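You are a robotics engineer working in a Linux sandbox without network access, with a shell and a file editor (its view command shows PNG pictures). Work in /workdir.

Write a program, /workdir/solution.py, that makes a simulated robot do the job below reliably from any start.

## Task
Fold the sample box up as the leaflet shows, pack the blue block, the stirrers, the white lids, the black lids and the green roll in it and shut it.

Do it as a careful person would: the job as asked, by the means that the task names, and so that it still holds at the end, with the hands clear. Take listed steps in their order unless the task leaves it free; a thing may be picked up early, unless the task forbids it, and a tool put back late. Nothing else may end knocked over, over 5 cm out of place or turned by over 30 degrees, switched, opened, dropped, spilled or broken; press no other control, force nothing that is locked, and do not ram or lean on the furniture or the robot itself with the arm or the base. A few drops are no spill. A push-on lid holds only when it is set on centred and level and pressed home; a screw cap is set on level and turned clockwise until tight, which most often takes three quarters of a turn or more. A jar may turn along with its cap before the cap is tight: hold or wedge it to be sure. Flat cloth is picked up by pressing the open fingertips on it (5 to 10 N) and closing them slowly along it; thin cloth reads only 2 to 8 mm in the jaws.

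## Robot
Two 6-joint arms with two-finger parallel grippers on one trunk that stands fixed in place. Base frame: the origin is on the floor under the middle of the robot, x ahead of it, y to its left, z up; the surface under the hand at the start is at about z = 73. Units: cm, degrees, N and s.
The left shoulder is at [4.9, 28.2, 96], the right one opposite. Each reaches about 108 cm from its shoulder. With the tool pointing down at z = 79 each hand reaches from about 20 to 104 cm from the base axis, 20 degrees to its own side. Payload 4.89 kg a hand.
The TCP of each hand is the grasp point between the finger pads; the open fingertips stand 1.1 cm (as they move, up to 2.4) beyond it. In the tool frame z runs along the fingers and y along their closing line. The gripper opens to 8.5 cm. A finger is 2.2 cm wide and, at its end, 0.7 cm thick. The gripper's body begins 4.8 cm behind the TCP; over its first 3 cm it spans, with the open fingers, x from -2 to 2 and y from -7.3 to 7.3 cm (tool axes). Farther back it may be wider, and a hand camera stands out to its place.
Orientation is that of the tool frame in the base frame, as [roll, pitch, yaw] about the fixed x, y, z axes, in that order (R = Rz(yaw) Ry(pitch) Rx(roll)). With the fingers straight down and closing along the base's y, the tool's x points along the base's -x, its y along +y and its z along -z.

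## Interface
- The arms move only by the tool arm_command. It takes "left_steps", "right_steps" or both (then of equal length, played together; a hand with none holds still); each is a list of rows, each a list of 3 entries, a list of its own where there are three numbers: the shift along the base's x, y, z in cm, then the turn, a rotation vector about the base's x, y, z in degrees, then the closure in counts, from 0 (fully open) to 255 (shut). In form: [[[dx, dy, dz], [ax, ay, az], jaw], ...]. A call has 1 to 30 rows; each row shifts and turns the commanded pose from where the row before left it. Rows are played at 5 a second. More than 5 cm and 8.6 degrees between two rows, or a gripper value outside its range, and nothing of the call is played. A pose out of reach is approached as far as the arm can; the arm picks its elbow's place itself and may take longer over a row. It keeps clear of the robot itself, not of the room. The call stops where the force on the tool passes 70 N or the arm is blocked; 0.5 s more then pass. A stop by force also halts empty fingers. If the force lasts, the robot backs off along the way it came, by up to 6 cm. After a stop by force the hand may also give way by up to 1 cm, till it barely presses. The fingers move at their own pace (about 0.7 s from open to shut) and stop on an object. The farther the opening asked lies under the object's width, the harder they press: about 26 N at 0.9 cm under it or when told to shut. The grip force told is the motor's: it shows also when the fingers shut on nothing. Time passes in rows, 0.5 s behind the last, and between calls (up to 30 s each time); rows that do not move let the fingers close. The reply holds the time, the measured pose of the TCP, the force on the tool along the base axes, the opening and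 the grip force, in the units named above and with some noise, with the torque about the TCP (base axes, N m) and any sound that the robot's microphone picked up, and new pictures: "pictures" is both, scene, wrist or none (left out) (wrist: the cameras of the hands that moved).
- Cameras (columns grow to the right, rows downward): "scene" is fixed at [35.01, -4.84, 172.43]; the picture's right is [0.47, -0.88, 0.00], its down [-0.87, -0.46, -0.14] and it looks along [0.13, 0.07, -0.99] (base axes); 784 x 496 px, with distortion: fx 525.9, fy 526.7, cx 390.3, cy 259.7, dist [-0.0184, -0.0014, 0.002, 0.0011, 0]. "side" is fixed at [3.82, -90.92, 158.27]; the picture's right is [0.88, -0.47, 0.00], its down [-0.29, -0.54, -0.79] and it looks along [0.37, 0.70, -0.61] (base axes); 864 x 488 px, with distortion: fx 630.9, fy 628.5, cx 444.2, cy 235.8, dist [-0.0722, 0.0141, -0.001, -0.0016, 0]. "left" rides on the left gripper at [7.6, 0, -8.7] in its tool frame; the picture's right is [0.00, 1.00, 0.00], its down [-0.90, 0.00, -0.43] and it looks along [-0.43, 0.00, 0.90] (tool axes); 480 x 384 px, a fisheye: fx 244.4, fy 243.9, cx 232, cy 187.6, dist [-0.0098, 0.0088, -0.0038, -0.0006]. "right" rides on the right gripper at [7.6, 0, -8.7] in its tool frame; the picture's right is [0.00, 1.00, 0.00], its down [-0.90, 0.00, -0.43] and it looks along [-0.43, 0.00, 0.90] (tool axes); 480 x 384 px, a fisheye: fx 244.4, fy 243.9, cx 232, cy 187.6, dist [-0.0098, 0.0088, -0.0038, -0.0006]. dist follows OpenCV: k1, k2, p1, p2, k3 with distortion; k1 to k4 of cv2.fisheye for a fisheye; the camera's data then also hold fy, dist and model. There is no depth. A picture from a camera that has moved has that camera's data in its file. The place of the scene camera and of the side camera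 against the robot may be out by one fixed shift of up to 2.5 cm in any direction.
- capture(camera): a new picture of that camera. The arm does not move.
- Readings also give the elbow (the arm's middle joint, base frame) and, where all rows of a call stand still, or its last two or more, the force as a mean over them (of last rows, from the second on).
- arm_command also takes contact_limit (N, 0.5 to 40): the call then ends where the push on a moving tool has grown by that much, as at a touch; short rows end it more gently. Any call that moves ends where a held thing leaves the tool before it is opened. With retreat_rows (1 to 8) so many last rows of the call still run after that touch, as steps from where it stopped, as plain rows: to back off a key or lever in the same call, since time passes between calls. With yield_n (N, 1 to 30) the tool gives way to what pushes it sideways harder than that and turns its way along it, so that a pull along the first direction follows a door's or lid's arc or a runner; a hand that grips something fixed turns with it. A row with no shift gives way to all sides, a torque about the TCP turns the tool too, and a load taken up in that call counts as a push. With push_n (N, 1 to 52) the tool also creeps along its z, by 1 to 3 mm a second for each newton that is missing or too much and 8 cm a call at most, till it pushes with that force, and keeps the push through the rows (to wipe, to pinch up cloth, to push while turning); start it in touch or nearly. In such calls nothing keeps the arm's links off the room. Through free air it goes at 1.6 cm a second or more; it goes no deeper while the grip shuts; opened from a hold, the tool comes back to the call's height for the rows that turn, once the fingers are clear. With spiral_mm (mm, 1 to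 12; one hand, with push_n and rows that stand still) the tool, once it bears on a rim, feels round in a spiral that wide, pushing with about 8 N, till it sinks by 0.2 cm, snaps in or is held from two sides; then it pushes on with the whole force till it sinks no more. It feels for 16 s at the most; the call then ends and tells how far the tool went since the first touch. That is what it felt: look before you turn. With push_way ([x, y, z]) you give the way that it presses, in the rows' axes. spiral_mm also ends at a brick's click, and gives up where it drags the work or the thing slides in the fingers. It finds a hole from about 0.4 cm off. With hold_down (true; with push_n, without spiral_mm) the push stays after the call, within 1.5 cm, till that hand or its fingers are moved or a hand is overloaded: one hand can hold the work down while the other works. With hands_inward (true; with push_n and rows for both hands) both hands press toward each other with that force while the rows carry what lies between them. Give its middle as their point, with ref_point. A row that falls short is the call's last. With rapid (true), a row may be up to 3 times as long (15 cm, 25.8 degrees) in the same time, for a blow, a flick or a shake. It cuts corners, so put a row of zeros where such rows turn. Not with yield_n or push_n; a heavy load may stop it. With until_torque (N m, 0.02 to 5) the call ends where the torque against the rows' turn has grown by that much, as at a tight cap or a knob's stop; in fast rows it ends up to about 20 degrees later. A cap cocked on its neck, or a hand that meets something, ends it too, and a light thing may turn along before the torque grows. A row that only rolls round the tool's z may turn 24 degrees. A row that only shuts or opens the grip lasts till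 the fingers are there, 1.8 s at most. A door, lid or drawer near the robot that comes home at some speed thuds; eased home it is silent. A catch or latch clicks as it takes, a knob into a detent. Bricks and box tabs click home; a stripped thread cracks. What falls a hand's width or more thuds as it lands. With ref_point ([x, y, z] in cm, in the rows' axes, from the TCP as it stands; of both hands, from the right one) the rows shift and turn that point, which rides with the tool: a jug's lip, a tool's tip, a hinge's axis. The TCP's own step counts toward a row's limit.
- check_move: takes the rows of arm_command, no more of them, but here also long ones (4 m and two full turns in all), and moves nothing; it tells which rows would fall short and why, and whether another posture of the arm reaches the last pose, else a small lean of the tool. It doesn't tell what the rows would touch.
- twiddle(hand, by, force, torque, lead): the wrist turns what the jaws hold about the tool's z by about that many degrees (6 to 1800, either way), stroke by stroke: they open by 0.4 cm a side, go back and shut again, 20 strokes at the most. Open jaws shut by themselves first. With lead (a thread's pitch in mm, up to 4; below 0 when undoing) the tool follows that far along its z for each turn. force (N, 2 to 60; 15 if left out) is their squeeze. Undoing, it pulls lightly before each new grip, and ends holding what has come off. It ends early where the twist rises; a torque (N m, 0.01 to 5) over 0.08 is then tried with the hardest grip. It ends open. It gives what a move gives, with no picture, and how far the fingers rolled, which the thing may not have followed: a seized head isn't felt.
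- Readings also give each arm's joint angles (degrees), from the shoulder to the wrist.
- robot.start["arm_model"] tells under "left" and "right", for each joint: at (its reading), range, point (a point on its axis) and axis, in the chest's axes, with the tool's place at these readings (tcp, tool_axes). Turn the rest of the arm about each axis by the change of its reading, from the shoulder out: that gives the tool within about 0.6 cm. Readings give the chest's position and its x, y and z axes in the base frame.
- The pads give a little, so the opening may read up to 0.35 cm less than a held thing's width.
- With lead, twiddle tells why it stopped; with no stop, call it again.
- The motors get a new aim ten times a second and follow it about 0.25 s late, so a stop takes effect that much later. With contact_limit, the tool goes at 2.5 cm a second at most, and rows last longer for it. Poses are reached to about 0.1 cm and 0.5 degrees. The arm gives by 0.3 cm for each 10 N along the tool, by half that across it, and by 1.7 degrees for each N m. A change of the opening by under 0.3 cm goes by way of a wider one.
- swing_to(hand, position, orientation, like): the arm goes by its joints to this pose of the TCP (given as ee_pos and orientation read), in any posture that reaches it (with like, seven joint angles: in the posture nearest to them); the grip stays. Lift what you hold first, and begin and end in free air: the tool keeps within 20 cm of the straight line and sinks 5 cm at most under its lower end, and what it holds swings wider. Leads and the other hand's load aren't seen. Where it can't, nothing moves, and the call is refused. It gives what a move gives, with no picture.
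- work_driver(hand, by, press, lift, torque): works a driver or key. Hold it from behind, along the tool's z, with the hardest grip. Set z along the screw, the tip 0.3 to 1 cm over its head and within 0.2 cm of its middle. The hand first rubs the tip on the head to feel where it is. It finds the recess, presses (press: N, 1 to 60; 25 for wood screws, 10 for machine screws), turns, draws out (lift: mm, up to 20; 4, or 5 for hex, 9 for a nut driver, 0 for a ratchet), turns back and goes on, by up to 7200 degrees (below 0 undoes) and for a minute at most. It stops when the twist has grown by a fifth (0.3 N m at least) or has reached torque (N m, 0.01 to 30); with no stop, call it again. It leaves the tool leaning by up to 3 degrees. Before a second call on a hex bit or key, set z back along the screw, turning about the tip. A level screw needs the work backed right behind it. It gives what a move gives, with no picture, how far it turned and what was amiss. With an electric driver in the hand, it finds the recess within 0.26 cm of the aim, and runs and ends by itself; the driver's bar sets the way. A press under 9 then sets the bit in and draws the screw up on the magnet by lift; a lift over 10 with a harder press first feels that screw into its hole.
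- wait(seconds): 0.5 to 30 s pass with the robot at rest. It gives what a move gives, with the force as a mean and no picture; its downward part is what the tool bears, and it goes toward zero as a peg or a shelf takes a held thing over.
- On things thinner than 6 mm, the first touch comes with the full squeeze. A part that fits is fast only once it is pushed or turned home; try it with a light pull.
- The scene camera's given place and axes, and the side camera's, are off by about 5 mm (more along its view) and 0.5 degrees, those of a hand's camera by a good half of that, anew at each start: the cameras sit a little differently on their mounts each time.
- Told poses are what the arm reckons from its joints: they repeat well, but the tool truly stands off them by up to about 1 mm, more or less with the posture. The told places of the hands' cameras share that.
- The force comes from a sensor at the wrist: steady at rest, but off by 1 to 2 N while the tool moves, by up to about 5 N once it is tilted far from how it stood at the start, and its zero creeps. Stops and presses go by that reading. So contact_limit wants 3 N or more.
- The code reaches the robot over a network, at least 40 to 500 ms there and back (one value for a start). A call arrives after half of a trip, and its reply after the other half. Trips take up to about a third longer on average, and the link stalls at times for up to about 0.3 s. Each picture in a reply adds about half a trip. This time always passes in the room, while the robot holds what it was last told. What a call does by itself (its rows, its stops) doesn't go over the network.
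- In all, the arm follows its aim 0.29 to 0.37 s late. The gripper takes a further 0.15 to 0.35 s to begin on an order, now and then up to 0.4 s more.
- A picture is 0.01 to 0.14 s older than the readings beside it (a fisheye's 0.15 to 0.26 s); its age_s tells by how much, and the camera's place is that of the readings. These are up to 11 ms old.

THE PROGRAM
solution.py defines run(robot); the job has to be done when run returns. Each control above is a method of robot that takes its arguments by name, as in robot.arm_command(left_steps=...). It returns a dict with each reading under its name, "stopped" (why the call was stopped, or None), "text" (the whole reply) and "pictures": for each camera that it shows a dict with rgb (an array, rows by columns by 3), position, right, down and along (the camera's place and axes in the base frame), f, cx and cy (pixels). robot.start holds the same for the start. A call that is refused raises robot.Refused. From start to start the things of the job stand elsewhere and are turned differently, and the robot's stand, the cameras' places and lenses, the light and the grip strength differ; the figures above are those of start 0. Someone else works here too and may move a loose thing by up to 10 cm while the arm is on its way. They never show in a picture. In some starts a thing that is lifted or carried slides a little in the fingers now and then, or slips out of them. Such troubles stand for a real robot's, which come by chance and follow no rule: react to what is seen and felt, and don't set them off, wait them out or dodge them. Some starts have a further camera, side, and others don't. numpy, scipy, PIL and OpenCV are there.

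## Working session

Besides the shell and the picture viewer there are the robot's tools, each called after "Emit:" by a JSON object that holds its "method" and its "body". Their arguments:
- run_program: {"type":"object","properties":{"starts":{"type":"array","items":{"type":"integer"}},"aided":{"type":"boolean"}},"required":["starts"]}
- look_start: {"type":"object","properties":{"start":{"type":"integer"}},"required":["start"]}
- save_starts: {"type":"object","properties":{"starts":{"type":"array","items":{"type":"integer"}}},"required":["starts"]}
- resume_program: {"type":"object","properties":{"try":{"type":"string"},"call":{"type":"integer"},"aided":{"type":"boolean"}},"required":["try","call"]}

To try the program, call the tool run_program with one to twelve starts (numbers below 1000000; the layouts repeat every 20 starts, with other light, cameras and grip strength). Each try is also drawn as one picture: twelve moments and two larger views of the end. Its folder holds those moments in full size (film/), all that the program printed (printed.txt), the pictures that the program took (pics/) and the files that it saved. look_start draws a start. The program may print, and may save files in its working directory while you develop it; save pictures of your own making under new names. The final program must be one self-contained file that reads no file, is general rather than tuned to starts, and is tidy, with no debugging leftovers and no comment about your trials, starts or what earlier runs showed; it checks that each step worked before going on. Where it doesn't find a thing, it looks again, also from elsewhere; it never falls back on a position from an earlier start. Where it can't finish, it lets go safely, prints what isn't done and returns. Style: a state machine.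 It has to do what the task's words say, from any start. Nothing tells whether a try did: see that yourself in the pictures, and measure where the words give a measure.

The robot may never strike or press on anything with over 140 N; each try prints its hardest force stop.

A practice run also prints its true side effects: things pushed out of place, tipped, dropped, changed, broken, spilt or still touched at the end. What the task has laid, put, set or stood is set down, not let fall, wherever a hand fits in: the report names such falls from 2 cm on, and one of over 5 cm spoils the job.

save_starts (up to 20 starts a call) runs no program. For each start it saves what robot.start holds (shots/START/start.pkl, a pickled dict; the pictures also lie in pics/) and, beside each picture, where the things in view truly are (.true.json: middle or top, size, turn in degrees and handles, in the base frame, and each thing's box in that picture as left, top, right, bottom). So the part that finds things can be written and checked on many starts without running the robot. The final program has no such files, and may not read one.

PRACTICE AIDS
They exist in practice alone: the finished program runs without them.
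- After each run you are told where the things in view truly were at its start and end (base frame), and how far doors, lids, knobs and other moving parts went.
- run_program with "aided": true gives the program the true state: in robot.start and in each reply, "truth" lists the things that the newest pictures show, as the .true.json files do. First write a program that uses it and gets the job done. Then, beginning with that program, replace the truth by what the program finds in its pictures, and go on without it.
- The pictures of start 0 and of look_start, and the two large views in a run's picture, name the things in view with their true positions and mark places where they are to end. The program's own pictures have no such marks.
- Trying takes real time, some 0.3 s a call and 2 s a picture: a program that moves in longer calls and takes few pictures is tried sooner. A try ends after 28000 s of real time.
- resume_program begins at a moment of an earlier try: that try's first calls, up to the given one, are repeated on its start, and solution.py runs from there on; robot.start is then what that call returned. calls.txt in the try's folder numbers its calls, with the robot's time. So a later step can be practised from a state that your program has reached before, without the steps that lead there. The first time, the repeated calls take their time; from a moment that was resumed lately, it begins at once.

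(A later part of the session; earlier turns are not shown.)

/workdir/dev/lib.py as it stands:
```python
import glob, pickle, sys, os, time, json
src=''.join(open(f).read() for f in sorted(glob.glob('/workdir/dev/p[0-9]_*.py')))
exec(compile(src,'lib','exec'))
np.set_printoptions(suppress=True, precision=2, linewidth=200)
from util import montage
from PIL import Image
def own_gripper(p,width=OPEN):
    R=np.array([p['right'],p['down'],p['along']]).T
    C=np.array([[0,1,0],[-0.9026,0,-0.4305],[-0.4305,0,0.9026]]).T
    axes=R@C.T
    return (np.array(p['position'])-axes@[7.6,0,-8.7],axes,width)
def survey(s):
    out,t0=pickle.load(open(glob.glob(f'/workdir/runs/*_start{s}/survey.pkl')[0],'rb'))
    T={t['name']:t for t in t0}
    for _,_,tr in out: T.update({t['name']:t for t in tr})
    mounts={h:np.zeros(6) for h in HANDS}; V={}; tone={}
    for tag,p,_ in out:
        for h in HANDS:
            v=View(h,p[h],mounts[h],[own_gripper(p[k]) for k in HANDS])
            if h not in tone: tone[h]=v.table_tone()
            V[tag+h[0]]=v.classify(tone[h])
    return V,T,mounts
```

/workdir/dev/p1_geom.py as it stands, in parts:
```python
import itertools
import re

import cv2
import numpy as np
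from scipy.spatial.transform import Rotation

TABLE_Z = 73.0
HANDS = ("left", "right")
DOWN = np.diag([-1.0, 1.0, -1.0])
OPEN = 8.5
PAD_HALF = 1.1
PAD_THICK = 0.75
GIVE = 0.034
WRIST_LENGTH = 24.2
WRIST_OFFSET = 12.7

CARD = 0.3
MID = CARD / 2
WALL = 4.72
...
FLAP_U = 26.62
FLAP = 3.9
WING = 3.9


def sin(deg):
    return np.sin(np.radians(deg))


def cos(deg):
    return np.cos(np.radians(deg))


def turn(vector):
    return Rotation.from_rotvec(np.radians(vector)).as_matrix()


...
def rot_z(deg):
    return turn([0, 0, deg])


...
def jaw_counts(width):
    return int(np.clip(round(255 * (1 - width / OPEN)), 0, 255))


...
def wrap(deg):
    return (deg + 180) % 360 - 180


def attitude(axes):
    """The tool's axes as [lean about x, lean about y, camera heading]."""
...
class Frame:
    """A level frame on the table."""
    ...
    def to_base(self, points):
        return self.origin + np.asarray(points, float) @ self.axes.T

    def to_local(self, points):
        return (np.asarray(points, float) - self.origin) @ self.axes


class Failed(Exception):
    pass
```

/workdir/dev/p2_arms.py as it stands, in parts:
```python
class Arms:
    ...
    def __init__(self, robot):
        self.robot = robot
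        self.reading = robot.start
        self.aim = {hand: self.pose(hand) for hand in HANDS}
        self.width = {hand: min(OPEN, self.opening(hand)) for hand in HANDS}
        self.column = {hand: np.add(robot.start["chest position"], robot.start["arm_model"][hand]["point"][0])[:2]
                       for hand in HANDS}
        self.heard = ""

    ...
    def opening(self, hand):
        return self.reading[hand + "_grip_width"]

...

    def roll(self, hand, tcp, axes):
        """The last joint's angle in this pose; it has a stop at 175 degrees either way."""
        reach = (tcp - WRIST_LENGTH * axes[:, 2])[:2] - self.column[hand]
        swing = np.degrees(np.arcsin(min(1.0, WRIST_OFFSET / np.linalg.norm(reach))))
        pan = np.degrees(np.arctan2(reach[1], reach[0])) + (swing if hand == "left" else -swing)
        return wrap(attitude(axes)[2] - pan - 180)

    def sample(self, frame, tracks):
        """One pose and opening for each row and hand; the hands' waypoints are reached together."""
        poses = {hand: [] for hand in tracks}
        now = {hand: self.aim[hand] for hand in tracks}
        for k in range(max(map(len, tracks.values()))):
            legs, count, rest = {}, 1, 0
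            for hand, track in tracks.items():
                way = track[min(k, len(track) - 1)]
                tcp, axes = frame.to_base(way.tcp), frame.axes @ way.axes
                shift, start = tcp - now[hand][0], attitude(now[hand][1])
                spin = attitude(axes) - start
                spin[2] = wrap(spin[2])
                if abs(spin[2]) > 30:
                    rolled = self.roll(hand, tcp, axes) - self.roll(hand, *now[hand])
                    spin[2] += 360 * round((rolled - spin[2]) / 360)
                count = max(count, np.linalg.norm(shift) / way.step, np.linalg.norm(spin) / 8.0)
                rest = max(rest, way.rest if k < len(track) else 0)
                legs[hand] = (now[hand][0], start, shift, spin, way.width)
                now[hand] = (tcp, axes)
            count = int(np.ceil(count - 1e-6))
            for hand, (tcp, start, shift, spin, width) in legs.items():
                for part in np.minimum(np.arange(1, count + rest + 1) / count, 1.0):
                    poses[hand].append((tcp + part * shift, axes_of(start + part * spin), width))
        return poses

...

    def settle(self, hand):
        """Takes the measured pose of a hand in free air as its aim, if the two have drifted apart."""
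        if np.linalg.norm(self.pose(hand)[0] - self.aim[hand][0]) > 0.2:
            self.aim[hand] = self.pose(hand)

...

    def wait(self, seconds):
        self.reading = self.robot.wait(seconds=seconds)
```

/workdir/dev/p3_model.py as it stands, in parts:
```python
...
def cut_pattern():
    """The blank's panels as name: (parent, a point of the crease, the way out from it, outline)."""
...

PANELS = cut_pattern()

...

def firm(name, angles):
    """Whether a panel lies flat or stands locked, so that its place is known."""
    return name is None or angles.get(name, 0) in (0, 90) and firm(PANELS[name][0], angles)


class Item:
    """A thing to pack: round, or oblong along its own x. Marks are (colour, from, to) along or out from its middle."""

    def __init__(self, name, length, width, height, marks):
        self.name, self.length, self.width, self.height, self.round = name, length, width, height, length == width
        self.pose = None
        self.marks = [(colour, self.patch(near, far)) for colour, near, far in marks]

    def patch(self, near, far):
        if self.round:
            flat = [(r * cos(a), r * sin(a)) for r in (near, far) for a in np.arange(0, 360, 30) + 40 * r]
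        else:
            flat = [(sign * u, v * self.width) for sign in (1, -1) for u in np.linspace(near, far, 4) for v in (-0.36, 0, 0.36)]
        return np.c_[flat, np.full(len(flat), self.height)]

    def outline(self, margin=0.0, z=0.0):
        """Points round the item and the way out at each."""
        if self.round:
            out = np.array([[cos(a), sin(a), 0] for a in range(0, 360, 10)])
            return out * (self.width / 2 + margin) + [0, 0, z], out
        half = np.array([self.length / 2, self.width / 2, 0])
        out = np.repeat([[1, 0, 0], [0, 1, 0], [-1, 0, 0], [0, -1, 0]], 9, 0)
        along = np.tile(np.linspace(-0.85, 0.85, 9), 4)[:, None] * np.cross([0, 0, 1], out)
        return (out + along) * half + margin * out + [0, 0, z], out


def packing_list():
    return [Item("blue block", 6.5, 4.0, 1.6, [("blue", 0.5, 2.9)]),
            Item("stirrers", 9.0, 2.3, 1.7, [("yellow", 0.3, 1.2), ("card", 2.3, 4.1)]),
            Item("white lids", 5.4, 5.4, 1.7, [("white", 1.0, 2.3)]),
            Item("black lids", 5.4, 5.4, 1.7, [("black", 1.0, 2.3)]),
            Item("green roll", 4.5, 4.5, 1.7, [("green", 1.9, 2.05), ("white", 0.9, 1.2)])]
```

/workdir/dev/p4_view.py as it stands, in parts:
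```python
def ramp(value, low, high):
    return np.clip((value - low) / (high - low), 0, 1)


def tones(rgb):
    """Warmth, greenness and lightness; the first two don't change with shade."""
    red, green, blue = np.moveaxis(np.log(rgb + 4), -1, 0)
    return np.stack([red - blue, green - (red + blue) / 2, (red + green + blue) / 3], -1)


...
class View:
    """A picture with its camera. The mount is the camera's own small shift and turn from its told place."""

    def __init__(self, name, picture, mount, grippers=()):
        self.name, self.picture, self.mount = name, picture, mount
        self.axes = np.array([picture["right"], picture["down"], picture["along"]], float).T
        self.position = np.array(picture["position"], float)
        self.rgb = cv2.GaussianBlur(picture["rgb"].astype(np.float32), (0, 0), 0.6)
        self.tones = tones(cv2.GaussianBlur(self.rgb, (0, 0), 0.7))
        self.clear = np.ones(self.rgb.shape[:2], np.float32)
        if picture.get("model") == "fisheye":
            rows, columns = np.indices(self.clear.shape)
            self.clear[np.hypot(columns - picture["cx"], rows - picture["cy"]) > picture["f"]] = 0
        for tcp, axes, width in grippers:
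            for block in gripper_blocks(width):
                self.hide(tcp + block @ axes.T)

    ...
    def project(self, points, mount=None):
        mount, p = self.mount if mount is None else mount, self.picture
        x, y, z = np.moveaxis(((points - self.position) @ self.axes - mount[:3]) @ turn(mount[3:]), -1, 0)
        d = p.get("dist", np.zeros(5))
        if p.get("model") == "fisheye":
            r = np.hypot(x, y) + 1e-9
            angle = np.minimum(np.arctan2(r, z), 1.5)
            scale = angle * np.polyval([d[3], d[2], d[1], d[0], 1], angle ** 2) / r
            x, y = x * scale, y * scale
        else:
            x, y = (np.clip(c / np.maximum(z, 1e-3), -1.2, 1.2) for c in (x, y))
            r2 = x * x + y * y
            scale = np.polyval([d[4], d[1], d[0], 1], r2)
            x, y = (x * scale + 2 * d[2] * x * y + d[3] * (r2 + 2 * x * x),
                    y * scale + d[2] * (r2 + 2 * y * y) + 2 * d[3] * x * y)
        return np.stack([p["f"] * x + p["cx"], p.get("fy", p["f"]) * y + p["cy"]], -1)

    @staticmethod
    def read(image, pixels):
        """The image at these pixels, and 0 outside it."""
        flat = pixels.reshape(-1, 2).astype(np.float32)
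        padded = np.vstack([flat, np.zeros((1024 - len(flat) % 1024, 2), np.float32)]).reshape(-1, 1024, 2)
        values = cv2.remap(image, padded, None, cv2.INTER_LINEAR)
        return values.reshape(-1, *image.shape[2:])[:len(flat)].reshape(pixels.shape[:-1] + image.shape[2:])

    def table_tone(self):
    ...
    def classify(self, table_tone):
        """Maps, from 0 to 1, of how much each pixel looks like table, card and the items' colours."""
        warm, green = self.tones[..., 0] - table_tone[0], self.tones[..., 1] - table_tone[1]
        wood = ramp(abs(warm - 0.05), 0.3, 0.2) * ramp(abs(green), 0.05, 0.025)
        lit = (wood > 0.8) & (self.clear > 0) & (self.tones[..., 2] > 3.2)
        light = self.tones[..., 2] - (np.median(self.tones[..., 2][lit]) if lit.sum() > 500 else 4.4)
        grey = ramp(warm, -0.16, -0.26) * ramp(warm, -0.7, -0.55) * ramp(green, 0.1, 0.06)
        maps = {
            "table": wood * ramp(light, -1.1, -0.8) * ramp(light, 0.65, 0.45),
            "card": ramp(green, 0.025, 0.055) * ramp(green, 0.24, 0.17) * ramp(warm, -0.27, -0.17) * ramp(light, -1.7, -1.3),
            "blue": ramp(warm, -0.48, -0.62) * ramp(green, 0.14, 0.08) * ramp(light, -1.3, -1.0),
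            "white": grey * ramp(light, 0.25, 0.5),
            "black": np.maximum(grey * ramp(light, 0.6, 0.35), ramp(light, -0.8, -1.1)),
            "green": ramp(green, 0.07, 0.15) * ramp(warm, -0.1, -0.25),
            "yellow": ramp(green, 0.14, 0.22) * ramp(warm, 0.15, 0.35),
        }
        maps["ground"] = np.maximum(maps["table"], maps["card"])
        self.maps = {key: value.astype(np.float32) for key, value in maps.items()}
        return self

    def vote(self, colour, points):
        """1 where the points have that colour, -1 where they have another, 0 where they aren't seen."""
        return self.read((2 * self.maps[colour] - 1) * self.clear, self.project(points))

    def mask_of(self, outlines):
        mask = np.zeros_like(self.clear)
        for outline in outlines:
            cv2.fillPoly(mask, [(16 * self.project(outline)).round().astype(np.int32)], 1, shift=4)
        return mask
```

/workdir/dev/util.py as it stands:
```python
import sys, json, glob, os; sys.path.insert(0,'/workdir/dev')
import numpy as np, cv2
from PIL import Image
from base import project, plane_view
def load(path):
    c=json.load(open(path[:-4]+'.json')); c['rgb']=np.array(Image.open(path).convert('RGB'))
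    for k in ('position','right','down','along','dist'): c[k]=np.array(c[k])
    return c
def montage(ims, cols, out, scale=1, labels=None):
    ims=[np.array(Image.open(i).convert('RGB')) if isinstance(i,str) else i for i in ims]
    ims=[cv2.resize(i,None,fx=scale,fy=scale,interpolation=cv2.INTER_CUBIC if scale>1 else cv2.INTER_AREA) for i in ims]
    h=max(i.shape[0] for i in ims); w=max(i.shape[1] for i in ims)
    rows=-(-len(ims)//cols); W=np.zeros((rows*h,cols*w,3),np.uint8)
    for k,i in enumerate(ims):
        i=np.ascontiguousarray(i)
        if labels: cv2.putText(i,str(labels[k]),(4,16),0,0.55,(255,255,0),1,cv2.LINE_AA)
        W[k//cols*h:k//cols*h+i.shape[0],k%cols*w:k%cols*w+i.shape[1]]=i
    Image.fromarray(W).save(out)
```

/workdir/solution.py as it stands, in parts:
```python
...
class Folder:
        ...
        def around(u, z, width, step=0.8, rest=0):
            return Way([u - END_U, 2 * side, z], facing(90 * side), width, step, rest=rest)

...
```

View /workdir/pics/m.png

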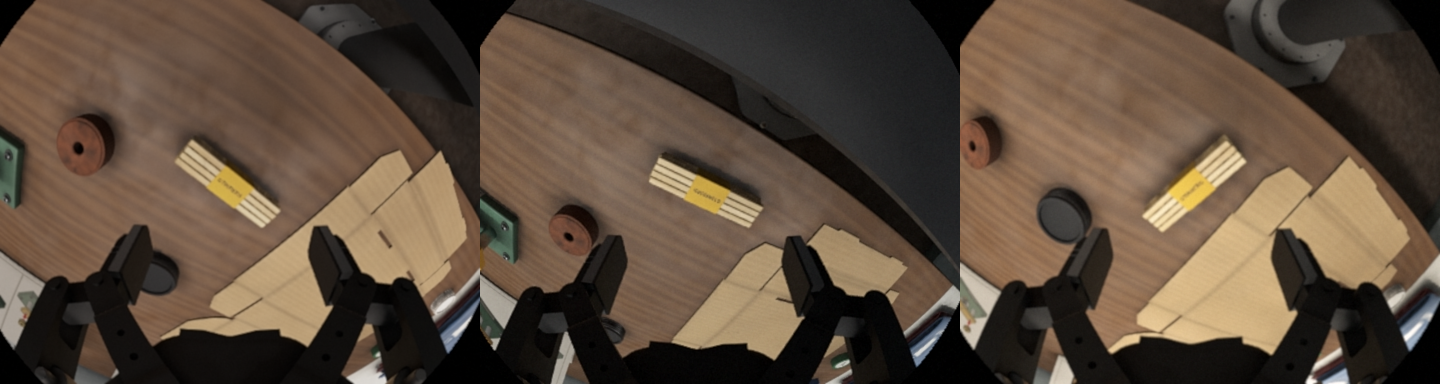

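```bash
cd /workdir/dev && mkdir -p old && cp p[1-5]_*.py old/ && python3 - <<'E'
import re
# ---- p1
s=open('p1_geom.py').read()
s=s.replace('''import itertools
import re

import cv2
import numpy as np
from scipy.spatial.transform import Rotation

TABLE_Z = 73.0
HANDS = ("left", "right")
DOWN = np.diag([-1.0, 1.0, -1.0])
OPEN = 8.5
PAD_HALF = 1.1
PAD_THICK = 0.75
GIVE = 0.034
WRIST_LENGTH = 24.2
WRIST_OFFSET = 12.7

CARD = 0.3
''','''"""Folds the sample box in the leaflet's order, packs the five items and shuts the lid.

The box's frame has its origin under the middle of the box's floor, u toward the lid, v to the left and z up.
Lengths are in cm, angles in degrees and forces in N.
"""
import itertools
import re
from collections import Counter, namedtuple
from enum import Enum, auto

import cv2
import numpy as np
from scipy.spatial.transform import Rotation

# The robot
TABLE_Z = 73.0
HANDS = ("left", "right")
DOWN = np.diag([-1.0, 1.0, -1.0])
OPEN = 8.5
PAD_HALF = 1.1
PAD_THICK = 0.75
GIVE = 0.034  # how far the arm gives for each N
WRIST_LENGTH = 24.2
WRIST_OFFSET = 12.7
WRIST_CLEAR = 28.8  # the wrist can't come nearer to its arm's column
ROLL_LIMIT = 171.0
HIGH = 16.0  # the fingertips clear the box at this height

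# The box's blank
CARD = 0.3
''')
s=s.replace('''FLAP = 3.9
WING = 3.9
''','''FLAP = 3.9
WING = 3.9
FRONT_U = -17.9
''')
s=s.replace('''class Failed(Exception):
    pass''','''class Failed(Exception):
    """A move or a look didn't go as it should."""''')
open('p1_geom.py','w').write(s)

# ---- p2
s=open('p2_arms.py').read()
a=s.index('    def roll(self'); b=s.index('    def sample(')
s=s[:a]+'''    def wrist(self, hand, tcp, axes):
        """Where the wrist stands, seen from above, from its arm's column."""
        return (tcp - WRIST_LENGTH * axes[:, 2])[:2] - self.column[hand]

    def roll(self, hand, tcp, axes):
        """The last joint's angle in this pose; it can't pass through 180 degrees."""
        wrist = self.wrist(hand, tcp, axes)
        swing = np.degrees(np.arcsin(min(1.0, WRIST_OFFSET / np.linalg.norm(wrist))))
        pan = np.degrees(np.arctan2(wrist[1], wrist[0])) + (swing if hand == "left" else -swing)
        return wrap(attitude(axes)[2] - pan - 180)

    def eased(self, hand, tcp, axes):
        """The axes, leant away from the arm's column and turned off the last joint's stop where that is needed."""
        wrist = self.wrist(hand, tcp, axes)
        distance = np.linalg.norm(wrist)
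        lean = np.degrees(max(0.0, WRIST_CLEAR - distance) / WRIST_LENGTH)
        axes = turn(lean * np.array([-wrist[1], wrist[0], 0]) / distance) @ axes
        roll = self.roll(hand, tcp, axes)
        return rot_z(np.clip(roll, -ROLL_LIMIT, ROLL_LIMIT) - roll) @ axes

'''+s[b:]
s=s.replace('''                tcp, axes = frame.to_base(way.tcp), frame.axes @ way.axes
''','''                tcp = frame.to_base(way.tcp)
                axes = self.eased(hand, tcp, frame.axes @ way.axes)
''')
s=s.replace('''    def settle(self, hand):''','''    def reaches(self, frame, hand, ways):
        """Whether the arm can follow these waypoints."""
        poses = self.sample(frame, {hand: ways})[hand]
        rows, now = [], self.aim[hand]
        for tcp, axes, width in poses[::-(len(poses) // 12 + 1)][::-1]:
            spin = Rotation.from_matrix(axes @ now[1].T).as_rotvec(degrees=True)
            rows.append([(tcp - now[0]).tolist(), spin.tolist(), jaw_counts(width)])
            now = (tcp, axes)
        return "fall short" not in self.robot.check_move(**{hand + "_steps": rows})["text"]

    def settle(self, hand):''')
s=s.replace('''        return self.reading[hand + "_grip_width"]''','''        return min(OPEN, self.reading[hand + "_grip_width"])''')
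s=s.replace('min(OPEN, self.opening(hand))','self.opening(hand)')
s=s[:s.index('\n    def wait(')]
open('p2_arms.py','w').write(s)

# ---- p3
s=open('p3_model.py').read()
a=s.index('PANELS = cut_pattern()'); b=s.index('def firm(')
s=s[:a]+'''def rim_of(outline):
    """Points along a flat panel's rim, and the way out of the panel at each."""
    corners = np.array([[u, v, MID] for u, v in outline])
    rim, out = [], []
    for a, b in zip(corners, np.roll(corners, -1, 0)):
        count = max(1, round(np.linalg.norm(b - a) / 0.6))
        rim += [a + (b - a) * k / count for k in range(count)]
        normal = np.cross(b - a, [0, 0, 1]) / np.linalg.norm(b - a)
        out += [normal * np.sign(normal @ (a - corners.mean(0)))] * count
    return np.array(rim), np.array(out)


PANELS = cut_pattern()
RIMS = {name: rim_of(outline) for name, (_, _, _, outline) in PANELS.items()}
Panel = namedtuple("Panel", "rim out normal")


def folded(angles):
    """The panels in the box's frame, with the creases bent by these angles."""
    places, panels = {None: (np.eye(3), np.zeros(3))}, {}
    for name, (parent, crease, (out_u, out_v), _) in PANELS.items():
        bend, pivot = turn(angles.get(name, 0.0) * np.array([out_v, -out_u, 0])), np.array([*crease, MID])
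        axes, shift = places[parent]
        axes, shift = places[name] = (axes @ bend, shift + axes @ (pivot - bend @ pivot))
        rim, out = RIMS[name]
        panels[name] = Panel(rim @ axes.T + shift, out @ axes.T, axes[:, 2])
    return panels


'''+s[b:]
a=s.index('class Item:')
s=s[:a]+'''class Item:
    """A thing to pack, round or oblong along its own x.

    Its marks are (colour, from, to) along or out from its middle, the outermost first.
    Its slot is its place (u, v, turn) on the box's floor, which leaves room for the fingers.
    """

    def __init__(self, name, size, marks, slot):
        self.name, self.slot = name, np.array(slot, float)
        self.length, self.width, self.height = size
        self.round = self.length == self.width
        self.marks = [(colour, self.patch(near, far)) for colour, near, far in marks]
        self.pose = None

    def patch(self, near, far):
        if self.round:
            flat = [(r * cos(a), r * sin(a)) for r in (near, far) for a in np.arange(0, 360, 30) + 40 * r]
        else:
            flat = [(sign * u, v * self.width)
                    for sign in (1, -1) for u in np.linspace(near, far, 4) for v in (-0.36, 0, 0.36)]
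        return np.c_[flat, np.full(len(flat), self.height)]

    def outline(self, margin=0.0, z=0.0):
        """Points round the item and the way out at each."""
        if self.round:
            out = np.array([[cos(a), sin(a), 0] for a in range(0, 360, 10)])
            return out * (self.width / 2 + margin) + [0, 0, z], out
        half = np.array([self.length / 2, self.width / 2, 0])
        out = np.repeat([[1, 0, 0], [0, 1, 0], [-1, 0, 0], [0, -1, 0]], 9, 0)
        along = np.tile(np.linspace(-0.9, 0.9, 9), 4)[:, None] * np.cross([0, 0, 1], out)
        return (out + along) * half + margin * out + [0, 0, z], out


def packing_list():
    return [Item("blue block", (6.5, 4.0, 1.6), [("blue", 0.5, 2.9)], (3.3, -4.2, 179)),
            Item("stirrers", (9.0, 2.3, 1.7), [("sticks", 2.3, 4.1), ("yellow", 0.3, 1.2)], (-2.4, 3.0, 124)),
            Item("white lids", (5.4, 5.4, 1.7), [("white", 1.0, 2.3)], (-3.2, -3.5, 20)),
            Item("black lids", (5.4, 5.4, 1.7), [("black", 1.0, 2.3)], (3.9, 1.5, 53)),
            Item("green roll", (4.5, 4.5, 1.7), [("green", 1.9, 2.05), ("white", 0.9, 1.2)], (1.3, 6.3, 82))]
'''
open('p3_model.py','w').write(s)

# ---- p4
s=open('p4_view.py').read()
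s=s.replace('''        if picture.get("model") == "fisheye":
            rows, columns = np.indices(self.clear.shape)
            self.clear[np.hypot(columns - picture["cx"], rows - picture["cy"]) > picture["f"]] = 0
''','''        rows, columns = np.indices(self.clear.shape)
        self.clear[np.hypot(columns - picture["cx"], rows - picture["cy"]) > picture["f"]] = 0
''')
a=s.index('        d = p.get("dist"'); b=s.index('    @staticmethod')
s=s[:a]+'''        r = np.hypot(x, y) + 1e-9
        angle = np.minimum(np.arctan2(r, z), 1.5)
        scale = angle * np.polyval([*p["dist"][::-1], 1], angle ** 2) / r
        return np.stack([p["f"] * x * scale + p["cx"], p["fy"] * y * scale + p["cy"]], -1)

'''+s[b:]
s=s.replace('"""A picture with its camera.','"""A hand camera\'s picture.')
s=s.replace('''        maps = {
''','''        shade = tones(self.rgb)[..., 2]
        stripes = cv2.GaussianBlur(abs(shade - cv2.GaussianBlur(shade, (0, 0), 2.5)), (0, 0), 2.0)
        cream = ramp(green, 0.015, 0.04) * ramp(warm, -0.42, -0.3) * ramp(light, -0.9, -0.5)
        maps = {
''')
s=s.replace('''            "blue":''','''            "sticks": cv2.GaussianBlur(cream, (0, 0), 1.0) * ramp(stripes, 0.015, 0.035),
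            "blue":''')
open('p4_view.py','w').write(s)
E
cat > p5_find.py <<'E'


MOUNT_SPREAD = np.array([0.25, 0.25, 0.4, 0.3, 0.3, 0.3])
LOOSE = np.array([2.0, 2.0, 5.0])
TIGHT = np.array([0.05, 0.05, 0.15])


def placed(points, poses):
    """Points of a thing on the table at each of the poses (x, y, yaw)."""
    poses = np.asarray(poses, float)[..., None, :]
    c, s = cos(poses[..., 2]), sin(poses[..., 2])
    u, v, z = np.asarray(points, float).T
    x, y = poses[..., 0] + c * u - s * v, poses[..., 1] + s * u + c * v
    return np.stack([x, y, np.broadcast_to(z + TABLE_Z, x.shape)], -1)


def pose_grid(middle, shift, step, spin, spin_step):
    shifts, spins = np.arange(-shift, shift + 1e-6, step), np.arange(-spin, spin + 1e-6, spin_step)
    return np.asarray(middle) + np.array(list(itertools.product(shifts, shifts, spins)))


def best_pose(score, around, shift, step, spin, spin_step):
    """Searches a grid of poses, then finer grids round the best of them."""
    poses = pose_grid(around, shift, step, spin, spin_step)
    for keep in (8, 1):
        scores = np.concatenate([score(part) for part in np.array_split(poses, len(poses) // 2000 + 1)])
        step, spin_step = step / 3, spin_step / 3
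        poses = np.vstack([pose_grid(pose, 2 * step, step, 2 * spin_step * bool(spin), spin_step)
                           for pose in poses[np.argsort(-scores)[:keep]]])
    scores = score(poses)
    return poses[scores.argmax()], scores.max()


def search_box(views, angles, around, shift, spin):
    """The pose at which card is seen on the box and none round it."""
    panels = folded(angles).values()
    on = np.vstack([panel.rim.mean(0) + part * (panel.rim[::every] - panel.rim.mean(0))
                    for panel in panels for part, every in ((0.8, 8), (0.4, 18))])
    ring = np.vstack([panel.rim + 1.5 * way for panel in panels
                      for way in (panel.out, panel.normal, -panel.normal)])[::5] * [1, 1, 0]
    rings = []
    for view in views:
        covered = cv2.dilate(view.mask_of(placed(panel.rim, around) for panel in panels), np.ones((5, 5)))
        rings.append(ring[view.read(covered, view.project(placed(ring, around))) == 0])

    def score(poses):
        return sum(view.vote("card", placed(on, poses)).mean(-1) - view.vote("card", placed(off, poses)).mean(-1)
                   for view, off in zip(views, rings))

    return best_pose(score, around, shift, 3.0, spin, 10.0)[0]


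def outline_points(view, panels, names, pose):
    """The points of the box's rim that the view should show against the table, and their ways out in the picture."""
    mask, points, normals = view.mask_of(placed(panel.rim, pose) for panel in panels.values()), [], []
    mask = cv2.morphologyEx(mask, cv2.MORPH_CLOSE, np.ones((7, 7)))
    camera = Frame(*pose[:2], TABLE_Z, pose[2]).to_local(view.position)
    for panel in map(panels.get, names):
        along = np.cross(panel.normal, panel.out)
        rim = (panel.rim + np.roll(panel.rim, -1, 0)) / 2
        rim += MID * panel.normal * np.sign((camera - rim[0]) @ panel.normal)
        pixels = view.project(placed(rim, pose))
        along = view.project(placed(rim + 0.1 * along, pose)) - pixels
        across = along[:, ::-1] * [1, -1] / (np.linalg.norm(along, axis=1, keepdims=True) + 1e-9)
        for normal in (across, -across):
            inner, near, far = (view.read(mask, pixels + k * normal) for k in (-4, 2, 6))
            free = (inner > 0.5) & (near < 0.5) & (far < 0.5) & (np.linalg.norm(along, axis=1) > 0.15)
            free &= np.min([view.read(view.clear, pixels + k * normal) for k in (-6, 0, 6)], 0) > 0.99
            points.append(rim[free])
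            normals.append(normal[free])
    return np.vstack(points), np.vstack(normals)


def find_edges(view, pixels, normals, reach, inside):
    """The pixels, within reach along the normals, at which a thing ends, and whether such an end was seen."""
    steps = np.arange(-reach - 5, reach + 5.1, 0.5)
    lines = pixels[:, None] + steps[:, None] * normals[:, None]
    lines = lines[:, :, None] + np.array([-1.5, 0, 1.5])[:, None] * (normals[:, ::-1] * [1, -1])[:, None, None]
    rgb, thing = view.read(view.rgb, lines).mean(2), view.read(inside, lines).mean(2)
    index = np.arange(10, len(steps) - 10)

    def mean(profile, offsets):
        return np.mean([profile[:, index + k] for k in offsets], 0)

    ends = ramp(mean(thing, range(-9, -2)) - mean(thing, range(3, 10)), 0.2, 0.7)
    step = np.linalg.norm(mean(rgb, (-1, -2, -3)) - mean(rgb, (1, 2, 3)), axis=-1) * ends
    best, rows = np.clip(step.argmax(1), 1, len(index) - 2), np.arange(len(pixels))
    before, peak, after = (step[rows, best + k] for k in (-1, 0, 1))
    fine = np.clip((after - before) / (4 * peak - 2 * before - 2 * after + 1e-6), -0.5, 0.5)
    edges = pixels + (steps[index[best]] + 0.5 * fine)[:, None] * normals
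    return edges, (peak > 5) & (peak >= np.maximum(before, after))


def settle_fit(misses, start, spread):
    """Least squares that pays little heed to large misses (pixels); the values keep near 0 by their spread."""
    values = np.array(start, float)
    for tolerance in (4.0, 2.0, 1.0, 1.0):
        miss = misses(values)
        slopes = np.array([(misses(values + 1e-3 * unit) - miss) / 1e-3 for unit in np.eye(len(values))]).T
        weights = 1 / (1 + (miss / tolerance) ** 2) ** 2
        normal = slopes.T @ (weights[:, None] * slopes) + np.diag(1 / spread ** 2)
        values -= np.linalg.solve(normal, slopes.T @ (weights * miss) + values / spread ** 2)
    return values


def fit_box(views, angles, pose, spread, calibrate=False):
    """Fits the box's outline to the views. Returns its pose and the share of the outline that was found."""
    panels, change = folded(angles), np.zeros(3)
    known = [name for name in panels if firm(name, angles)]
    mounts = {view.name: view.mount for view in views} if calibrate else {}
    spread = np.concatenate([spread] + [MOUNT_SPREAD] * len(mounts))

    def misses(values):
        trial = dict(zip(mounts, values[3:].reshape(-1, 6)))
        return np.concatenate([((view.project(placed(points, pose + values[:3]), trial.get(view.name)) - edges)
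                                * normals).sum(1) for view, points, normals, edges in marks])

    for reach in (10, 5, 3):
        marks, wanted = [], 0
        for view in views:
            points, normals = outline_points(view, panels, known, pose + change)
            edges, seen = find_edges(view, view.project(placed(points, pose + change)), normals, reach, view.maps["card"])
            marks.append((view, points[seen], normals[seen], edges[seen]))
            wanted += len(points)
        values = settle_fit(misses, np.concatenate([change, *mounts.values()]), spread)
        change = values[:3]
        for mount, value in zip(mounts.values(), values[3:].reshape(-1, 6)):
            mount[:] = value
    return pose + change, np.sum(abs(misses(values)) < 2.0) / max(wanted, 20)


def crease_range(views, angles, pose, name):
    """The least and the greatest angle of a crease at which the box covers the card that is seen."""
    trials = np.arange(-40 if name.endswith("ear") else 0, 121, 2)
    scores = np.zeros(len(trials))
    votes = [(2 * view.maps["card"] - 1) * view.clear for view in views]
    for k, angle in enumerate(trials):
        rims = [placed(panel.rim, pose) for panel in folded({**angles, name: angle}).values()]
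        scores[k] = sum((view.mask_of(rims) * vote).sum() for view, vote in zip(views, votes))
    likely = trials[scores >= scores.max() - 25 - 0.04 * np.ptp(scores)]
    return likely.min(), likely.max()


def search_item(view, item, around, shift, level):
    """The likeliest pose of an item that lies at this level, and how well it matches, up to 1."""
    ring = item.outline(0.9, level + item.height / 2)[0][::2]

    def score(poses):
        marks = [view.vote(colour, placed(points + [0, 0, level], poses)).mean(-1) for colour, points in item.marks]
        beside = placed(ring, poses)
        ends = np.minimum(1, 0.4 - view.vote(item.marks[0][0], beside).mean(-1))
        stands = np.minimum(1, 0.6 + view.vote("ground", beside).mean(-1))
        return (np.min([*marks, ends, stands], 0) + np.mean([*marks, ends, stands], 0)) / 2

    return best_pose(score, (*around[:2], 0), shift, 0.9, 0 if item.round else 90, 30.0)


def fit_item(view, item, pose, level, level_spread=0.001):
    """Fits the item's outline, along its foot on the camera's side and along its top elsewhere. Returns pose and level."""
    pose, values, (points, out) = np.array(pose, float), np.zeros(4), item.outline(0.0, level)
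    inside = np.max([1 - view.maps["ground"]] + [view.maps[colour] for colour, _ in item.marks], 0)
    far = ((view.position - placed(points, pose)) * (placed(points + out, pose) - placed(points, pose))).sum(1) < 0
    rim = points + np.outer(far, [0, 0, item.height])

    def pixels_of(points, values):
        return view.project(placed(points + [0, 0, values[3]], pose + values[:3]))

    def misses(values):
        return ((pixels_of(rim, values) - edges) * normals).sum(1)[seen]

    for reach in (7, 3):
        pixels = pixels_of(rim, values)
        along = pixels_of(rim + 0.1 * np.cross([0, 0, 1], out), values) - pixels
        normals = along[:, ::-1] * [1, -1] / np.linalg.norm(along, axis=1, keepdims=True)
        normals *= np.sign(((pixels_of(rim + 0.1 * out, values) - pixels) * normals).sum(1))[:, None]
        edges, seen = find_edges(view, pixels, normals, reach, inside)
        seen &= view.read(view.clear, pixels + 4 * normals) > 0.99
        values = settle_fit(misses, values, np.array([0.2, 0.2, 0.01 if item.round else 5.0, level_spread]))
    return pose + values[:3], level + values[3]
E
cat > t2.py <<'E'
from lib import *
for s in map(int,sys.argv[1:]):
    V,T,m=survey(s); b=T['sample box']; tr=np.array([*b['centre'][:2],b['yaw']+90])
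    p0=search_box([V['Al'],V['Ar']],{},(48,0,0),24,180)
    p2,q2=fit_box([V[k] for k in ('Al','Ar','Bl','Br')],{},p0,LOOSE,True)
    line=f'{s} {np.array([*(p2-tr)[:2],wrap(p2[2]-tr[2])])} {q2:.2f}'; t=time.time()
    for it in packing_list():
        c=T[it.name]; tr=np.array([*c['centre'][:2],c['yaw']])
        def e(p):
            d=np.hypot(*(p-tr)[:2]); return f'{d:.2f}'+('' if it.round else f'/{wrap(2*(p[2]-tr[2]))/2:.0f}')
        r=[search_item(V[k],it,(52,0),42,0) for k in ('Al','Ar')]
        k=int(r[1][1]>r[0][1]); v=V[('Al','Ar')[k]]
        line+=f' |{it.name[:3]} {r[k][1]:.2f} {e(r[k][0])}>{e(fit_item(v,it,r[k][0],0)[0])} o{r[1-k][1]:.2f}'+('!' if np.hypot(*(r[1-k][0]-tr)[:2])>2 else '')
        for k in ('Dl','Dr'):
            if np.linalg.norm(own_gripper(V[k].picture)[0][:2]-tr[:2])<1:
                p,q=search_item(V[k],it,tr+[1,1,0],5,0); line+=f' D{q:.2f} {e(p)}>{e(fit_item(V[k],it,p,0)[0])}'
    print(line,round(time.time()-t,1))
E
(python3 t2.py 20 21 22 23 24 25 > /tmp/a.txt & python3 t2.py 26 27 28 29 30 31 > /tmp/b.txt; wait; cat /tmp/a.txt /tmp/b.txt)
```

```text
20 [ 0.03 -0.03  0.05] 1.00 |blu 1.00 0.51/1>0.13/-0 o0.82 D1.00 0.36/-2>0.09/-0 |sti 0.87 0.51/4>0.10/2 o0.28! D0.99 0.00/1>0.15/1 |whi 1.00 0.10>0.08 o1.00 |bla 1.00 0.14>0.17 o0.48! |gre 1.00 0.14>0.47 o0.79 1.2
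21 [-0.03 -0.    0.21] 1.00 |blu 1.00 0.41/3>0.08/1 o0.33! D1.00 0.00/-4>0.05/1 |sti 0.97 0.30/-5>0.07/-0 o0.27! D1.00 0.14/1>0.26/0 |whi 1.00 0.28>0.16 o0.73! |bla 1.00 0.22>0.04 o0.85 |gre 1.00 0.14>0.31 o0.52 1.2
22 [0.01 0.17 0.31] 0.99 |blu 1.00 0.45/4>0.15/1 o0.45 |sti 0.92 0.10/-1>0.21/-0 o0.87 D1.00 0.00/-1>0.22/-1 |whi 1.00 0.00>0.09 o0.79! |bla 1.00 0.10>0.19 o0.66 |gre 0.99 0.10>0.36 o0.70 D0.98 0.22>0.10 1.2
23 [ 0.14 -0.02 -0.19] 0.99 |blu 1.00 0.40/1>0.04/1 o0.76 D1.00 0.41/1>0.14/0 |sti 0.83 0.28/-3>0.05/-1 o0.30! D1.00 0.14/0>0.13/-0 |whi 1.00 0.10>0.10 o0.80! |bla 1.00 0.22>0.32 o0.51! |gre 1.00 0.00>0.29 o0.72 1.2
24 [ 0.02  0.04 -0.14] 1.00 |blu 1.00 0.10/-6>0.12/-1 o0.68 |sti 0.94 0.28/1>0.04/1 o0.26! |whi 1.00 0.14>0.08 o0.80! |bla 1.00 0.00>0.09 o0.50! D1.00 0.22>0.10 |gre 1.00 0.00>0.25 o0.73 D1.00 0.10>0.06 1.2
25 [ 0.12  0.04 -0.33] 1.00 |blu 1.00 0.50/-7>0.06/-1 o0.33! |sti 0.91 0.10/3>0.16/1 o0.88 |whi 1.00 0.14>0.06 o0.78! |bla 0.99 0.51>0.28 o0.55! D1.00 0.22>0.29 |gre 1.00 0.00>0.08 o0.24! D1.00 0.10>0.03 1.3
26 [0.   0.09 0.39] 1.00 |blu 1.00 0.10/-3>0.06/-1 o0.35 |sti 0.63 0.36/0>0.14/-0 o0.27! D0.99 0.10/0>0.28/-0 |whi 1.00 0.10>0.12 o0.72! |bla 0.95 0.40>0.26 o0.64! |gre 0.98 0.10>0.38 o0.74 D1.00 0.30>0.17 1.2
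27 [-0.05  0.03  0.16] 1.00 |blu 1.00 0.22/2>0.13/-0 o0.63 |sti 0.93 0.10/2>0.05/0 o0.92 |whi 1.00 0.10>0.06 o0.88 D1.00 0.22>0.13 |bla 1.00 0.51>0.30 o0.66! D1.00 0.32>0.16 |gre 1.00 0.14>0.45 o0.80 1.3
28 [ 0.02 -0.01  0.13] 1.00 |blu 1.00 0.32/-1>0.13/-1 o0.85 |sti 0.76 0.20/-3>0.16/0 o0.26! D1.00 0.28/0>0.21/0 |whi 1.00 0.10>0.05 o0.80! |bla 0.97 0.14>0.08 o0.52 |gre 1.00 0.00>0.22 o0.55 D1.00 0.10>0.06 1.2
29 [0.01 0.02 0.32] 1.00 |blu 1.00 0.22/-1>0.07/0 o0.33! |sti 0.94 0.10/-1>0.09/0 o0.30! |whi 1.00 0.10>0.06 o0.87 |bla 0.94 0.45>0.36 o0.72! D1.00 0.54>0.25 |gre 1.00 0.10>0.41 o0.87 D1.00 0.10>0.07 1.2
30 [-0.16  0.16 -0.27] 1.00 |blu 1.00 0.51/-1>0.12/-0 o0.33! |sti 0.98 0.20/-1>0.20/1 o0.52 |whi 1.00 0.14>0.08 o0.80! D1.00 0.20>0.30 |bla 1.00 0.10>0.13 o0.99 D1.00 0.36>0.20 |gre 1.00 0.10>0.30 o0.24! 1.2
31 [-0.13  0.06 -0.55] 1.00 |blu 1.00 0.50/-1>0.04/-0 o0.33! D1.00 0.30/-5>0.10/-0 |sti 0.98 0.22/-0>0.18/-0 o0.37 |whi 1.00 0.22>0.11 o0.74! |bla 1.00 0.20>0.27 o0.99 D1.00 0.32>0.14 |gre 1.00 0.10>0.34 o0.24! 1.3
```

```bash
cd /workdir/dev && python3 - <<'E'
s=open('p3_model.py').read()
s=s.replace('[("white", 1.0, 2.3)]','[("white", 2.15, 2.35), ("white", 0.7, 1.5)]').replace('[("black", 1.0, 2.3)]','[("black", 2.15, 2.35), ("black", 0.7, 1.5)]')
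open('p3_model.py','w').write(s)
from lib import *
for s in range(20,32):
    V,T,m=survey(s); line=f'{s}'
    for it in packing_list()[1:4]:
        c=T[it.name]; tr=np.array([*c['centre'][:2],c['yaw']])
        line+=' |'+it.name[:3]
        for k in ('Al','Ar'):
            p,q=search_item(V[k],it,(52,0),42,0)
            line+=f' {q:.2f}'
            if np.hypot(*(p-tr)[:2])>2 and q>0.5:
                n=min((t for t in T.values() if 'centre' in t),key=lambda t:np.hypot(*(np.array(t['centre'][:2])-p[:2])))
                line+=f"!{p[:2].round()}{n['name'][:8]}{np.hypot(*(np.array(n['centre'][:2])-p[:2])):.0f}"
    print(line)
E
```

```text
20 |sti 0.27 0.86 |whi 1.00 0.99 |bla 0.43 1.00
21 |sti 0.27 0.96 |whi 1.00 0.73![75. -2.]sample b9 |bla 0.74 1.00
22 |sti 0.86 0.92 |whi 1.00 0.70![90. -4.]sample b19 |bla 0.62![32. 25.]white li14 0.99
23 |sti 0.29 0.84 |whi 1.00 0.70 |bla 0.49 0.99
24 |sti 0.29 0.93 |whi 1.00 0.70![ 77. -22.]sample b19 |bla 0.45 1.00
25 |sti 0.88 0.92 |whi 1.00 0.70![ 93. -14.]sample b19 |bla 0.53![32. 10.]sample b11 0.98
26 |sti 0.27 0.62 |whi 1.00 0.62![90. -5.]sample b16 |bla 0.61![32. 10.]sample b11 0.91
27 |sti 0.92 0.95 |whi 1.00 0.79 |bla 0.68![32. 23.]white li12 1.00
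28 |sti 0.26 0.77 |whi 1.00 0.73![ 82. -19.]sample b22 |bla 0.46 0.93
29 |sti 0.30 0.94 |whi 1.00 0.74![40. 19.]white li2 |bla 0.70![27. 22.]white li12 0.91
30 |sti 0.52![ 30. -16.]stirrers3 0.98 |whi 1.00 0.77![ 77. -12.]sample b19 |bla 0.98 0.99
31 |sti 0.37 0.97 |whi 1.00 0.74![84. -2.]sample b19 |bla 0.98 1.00
```

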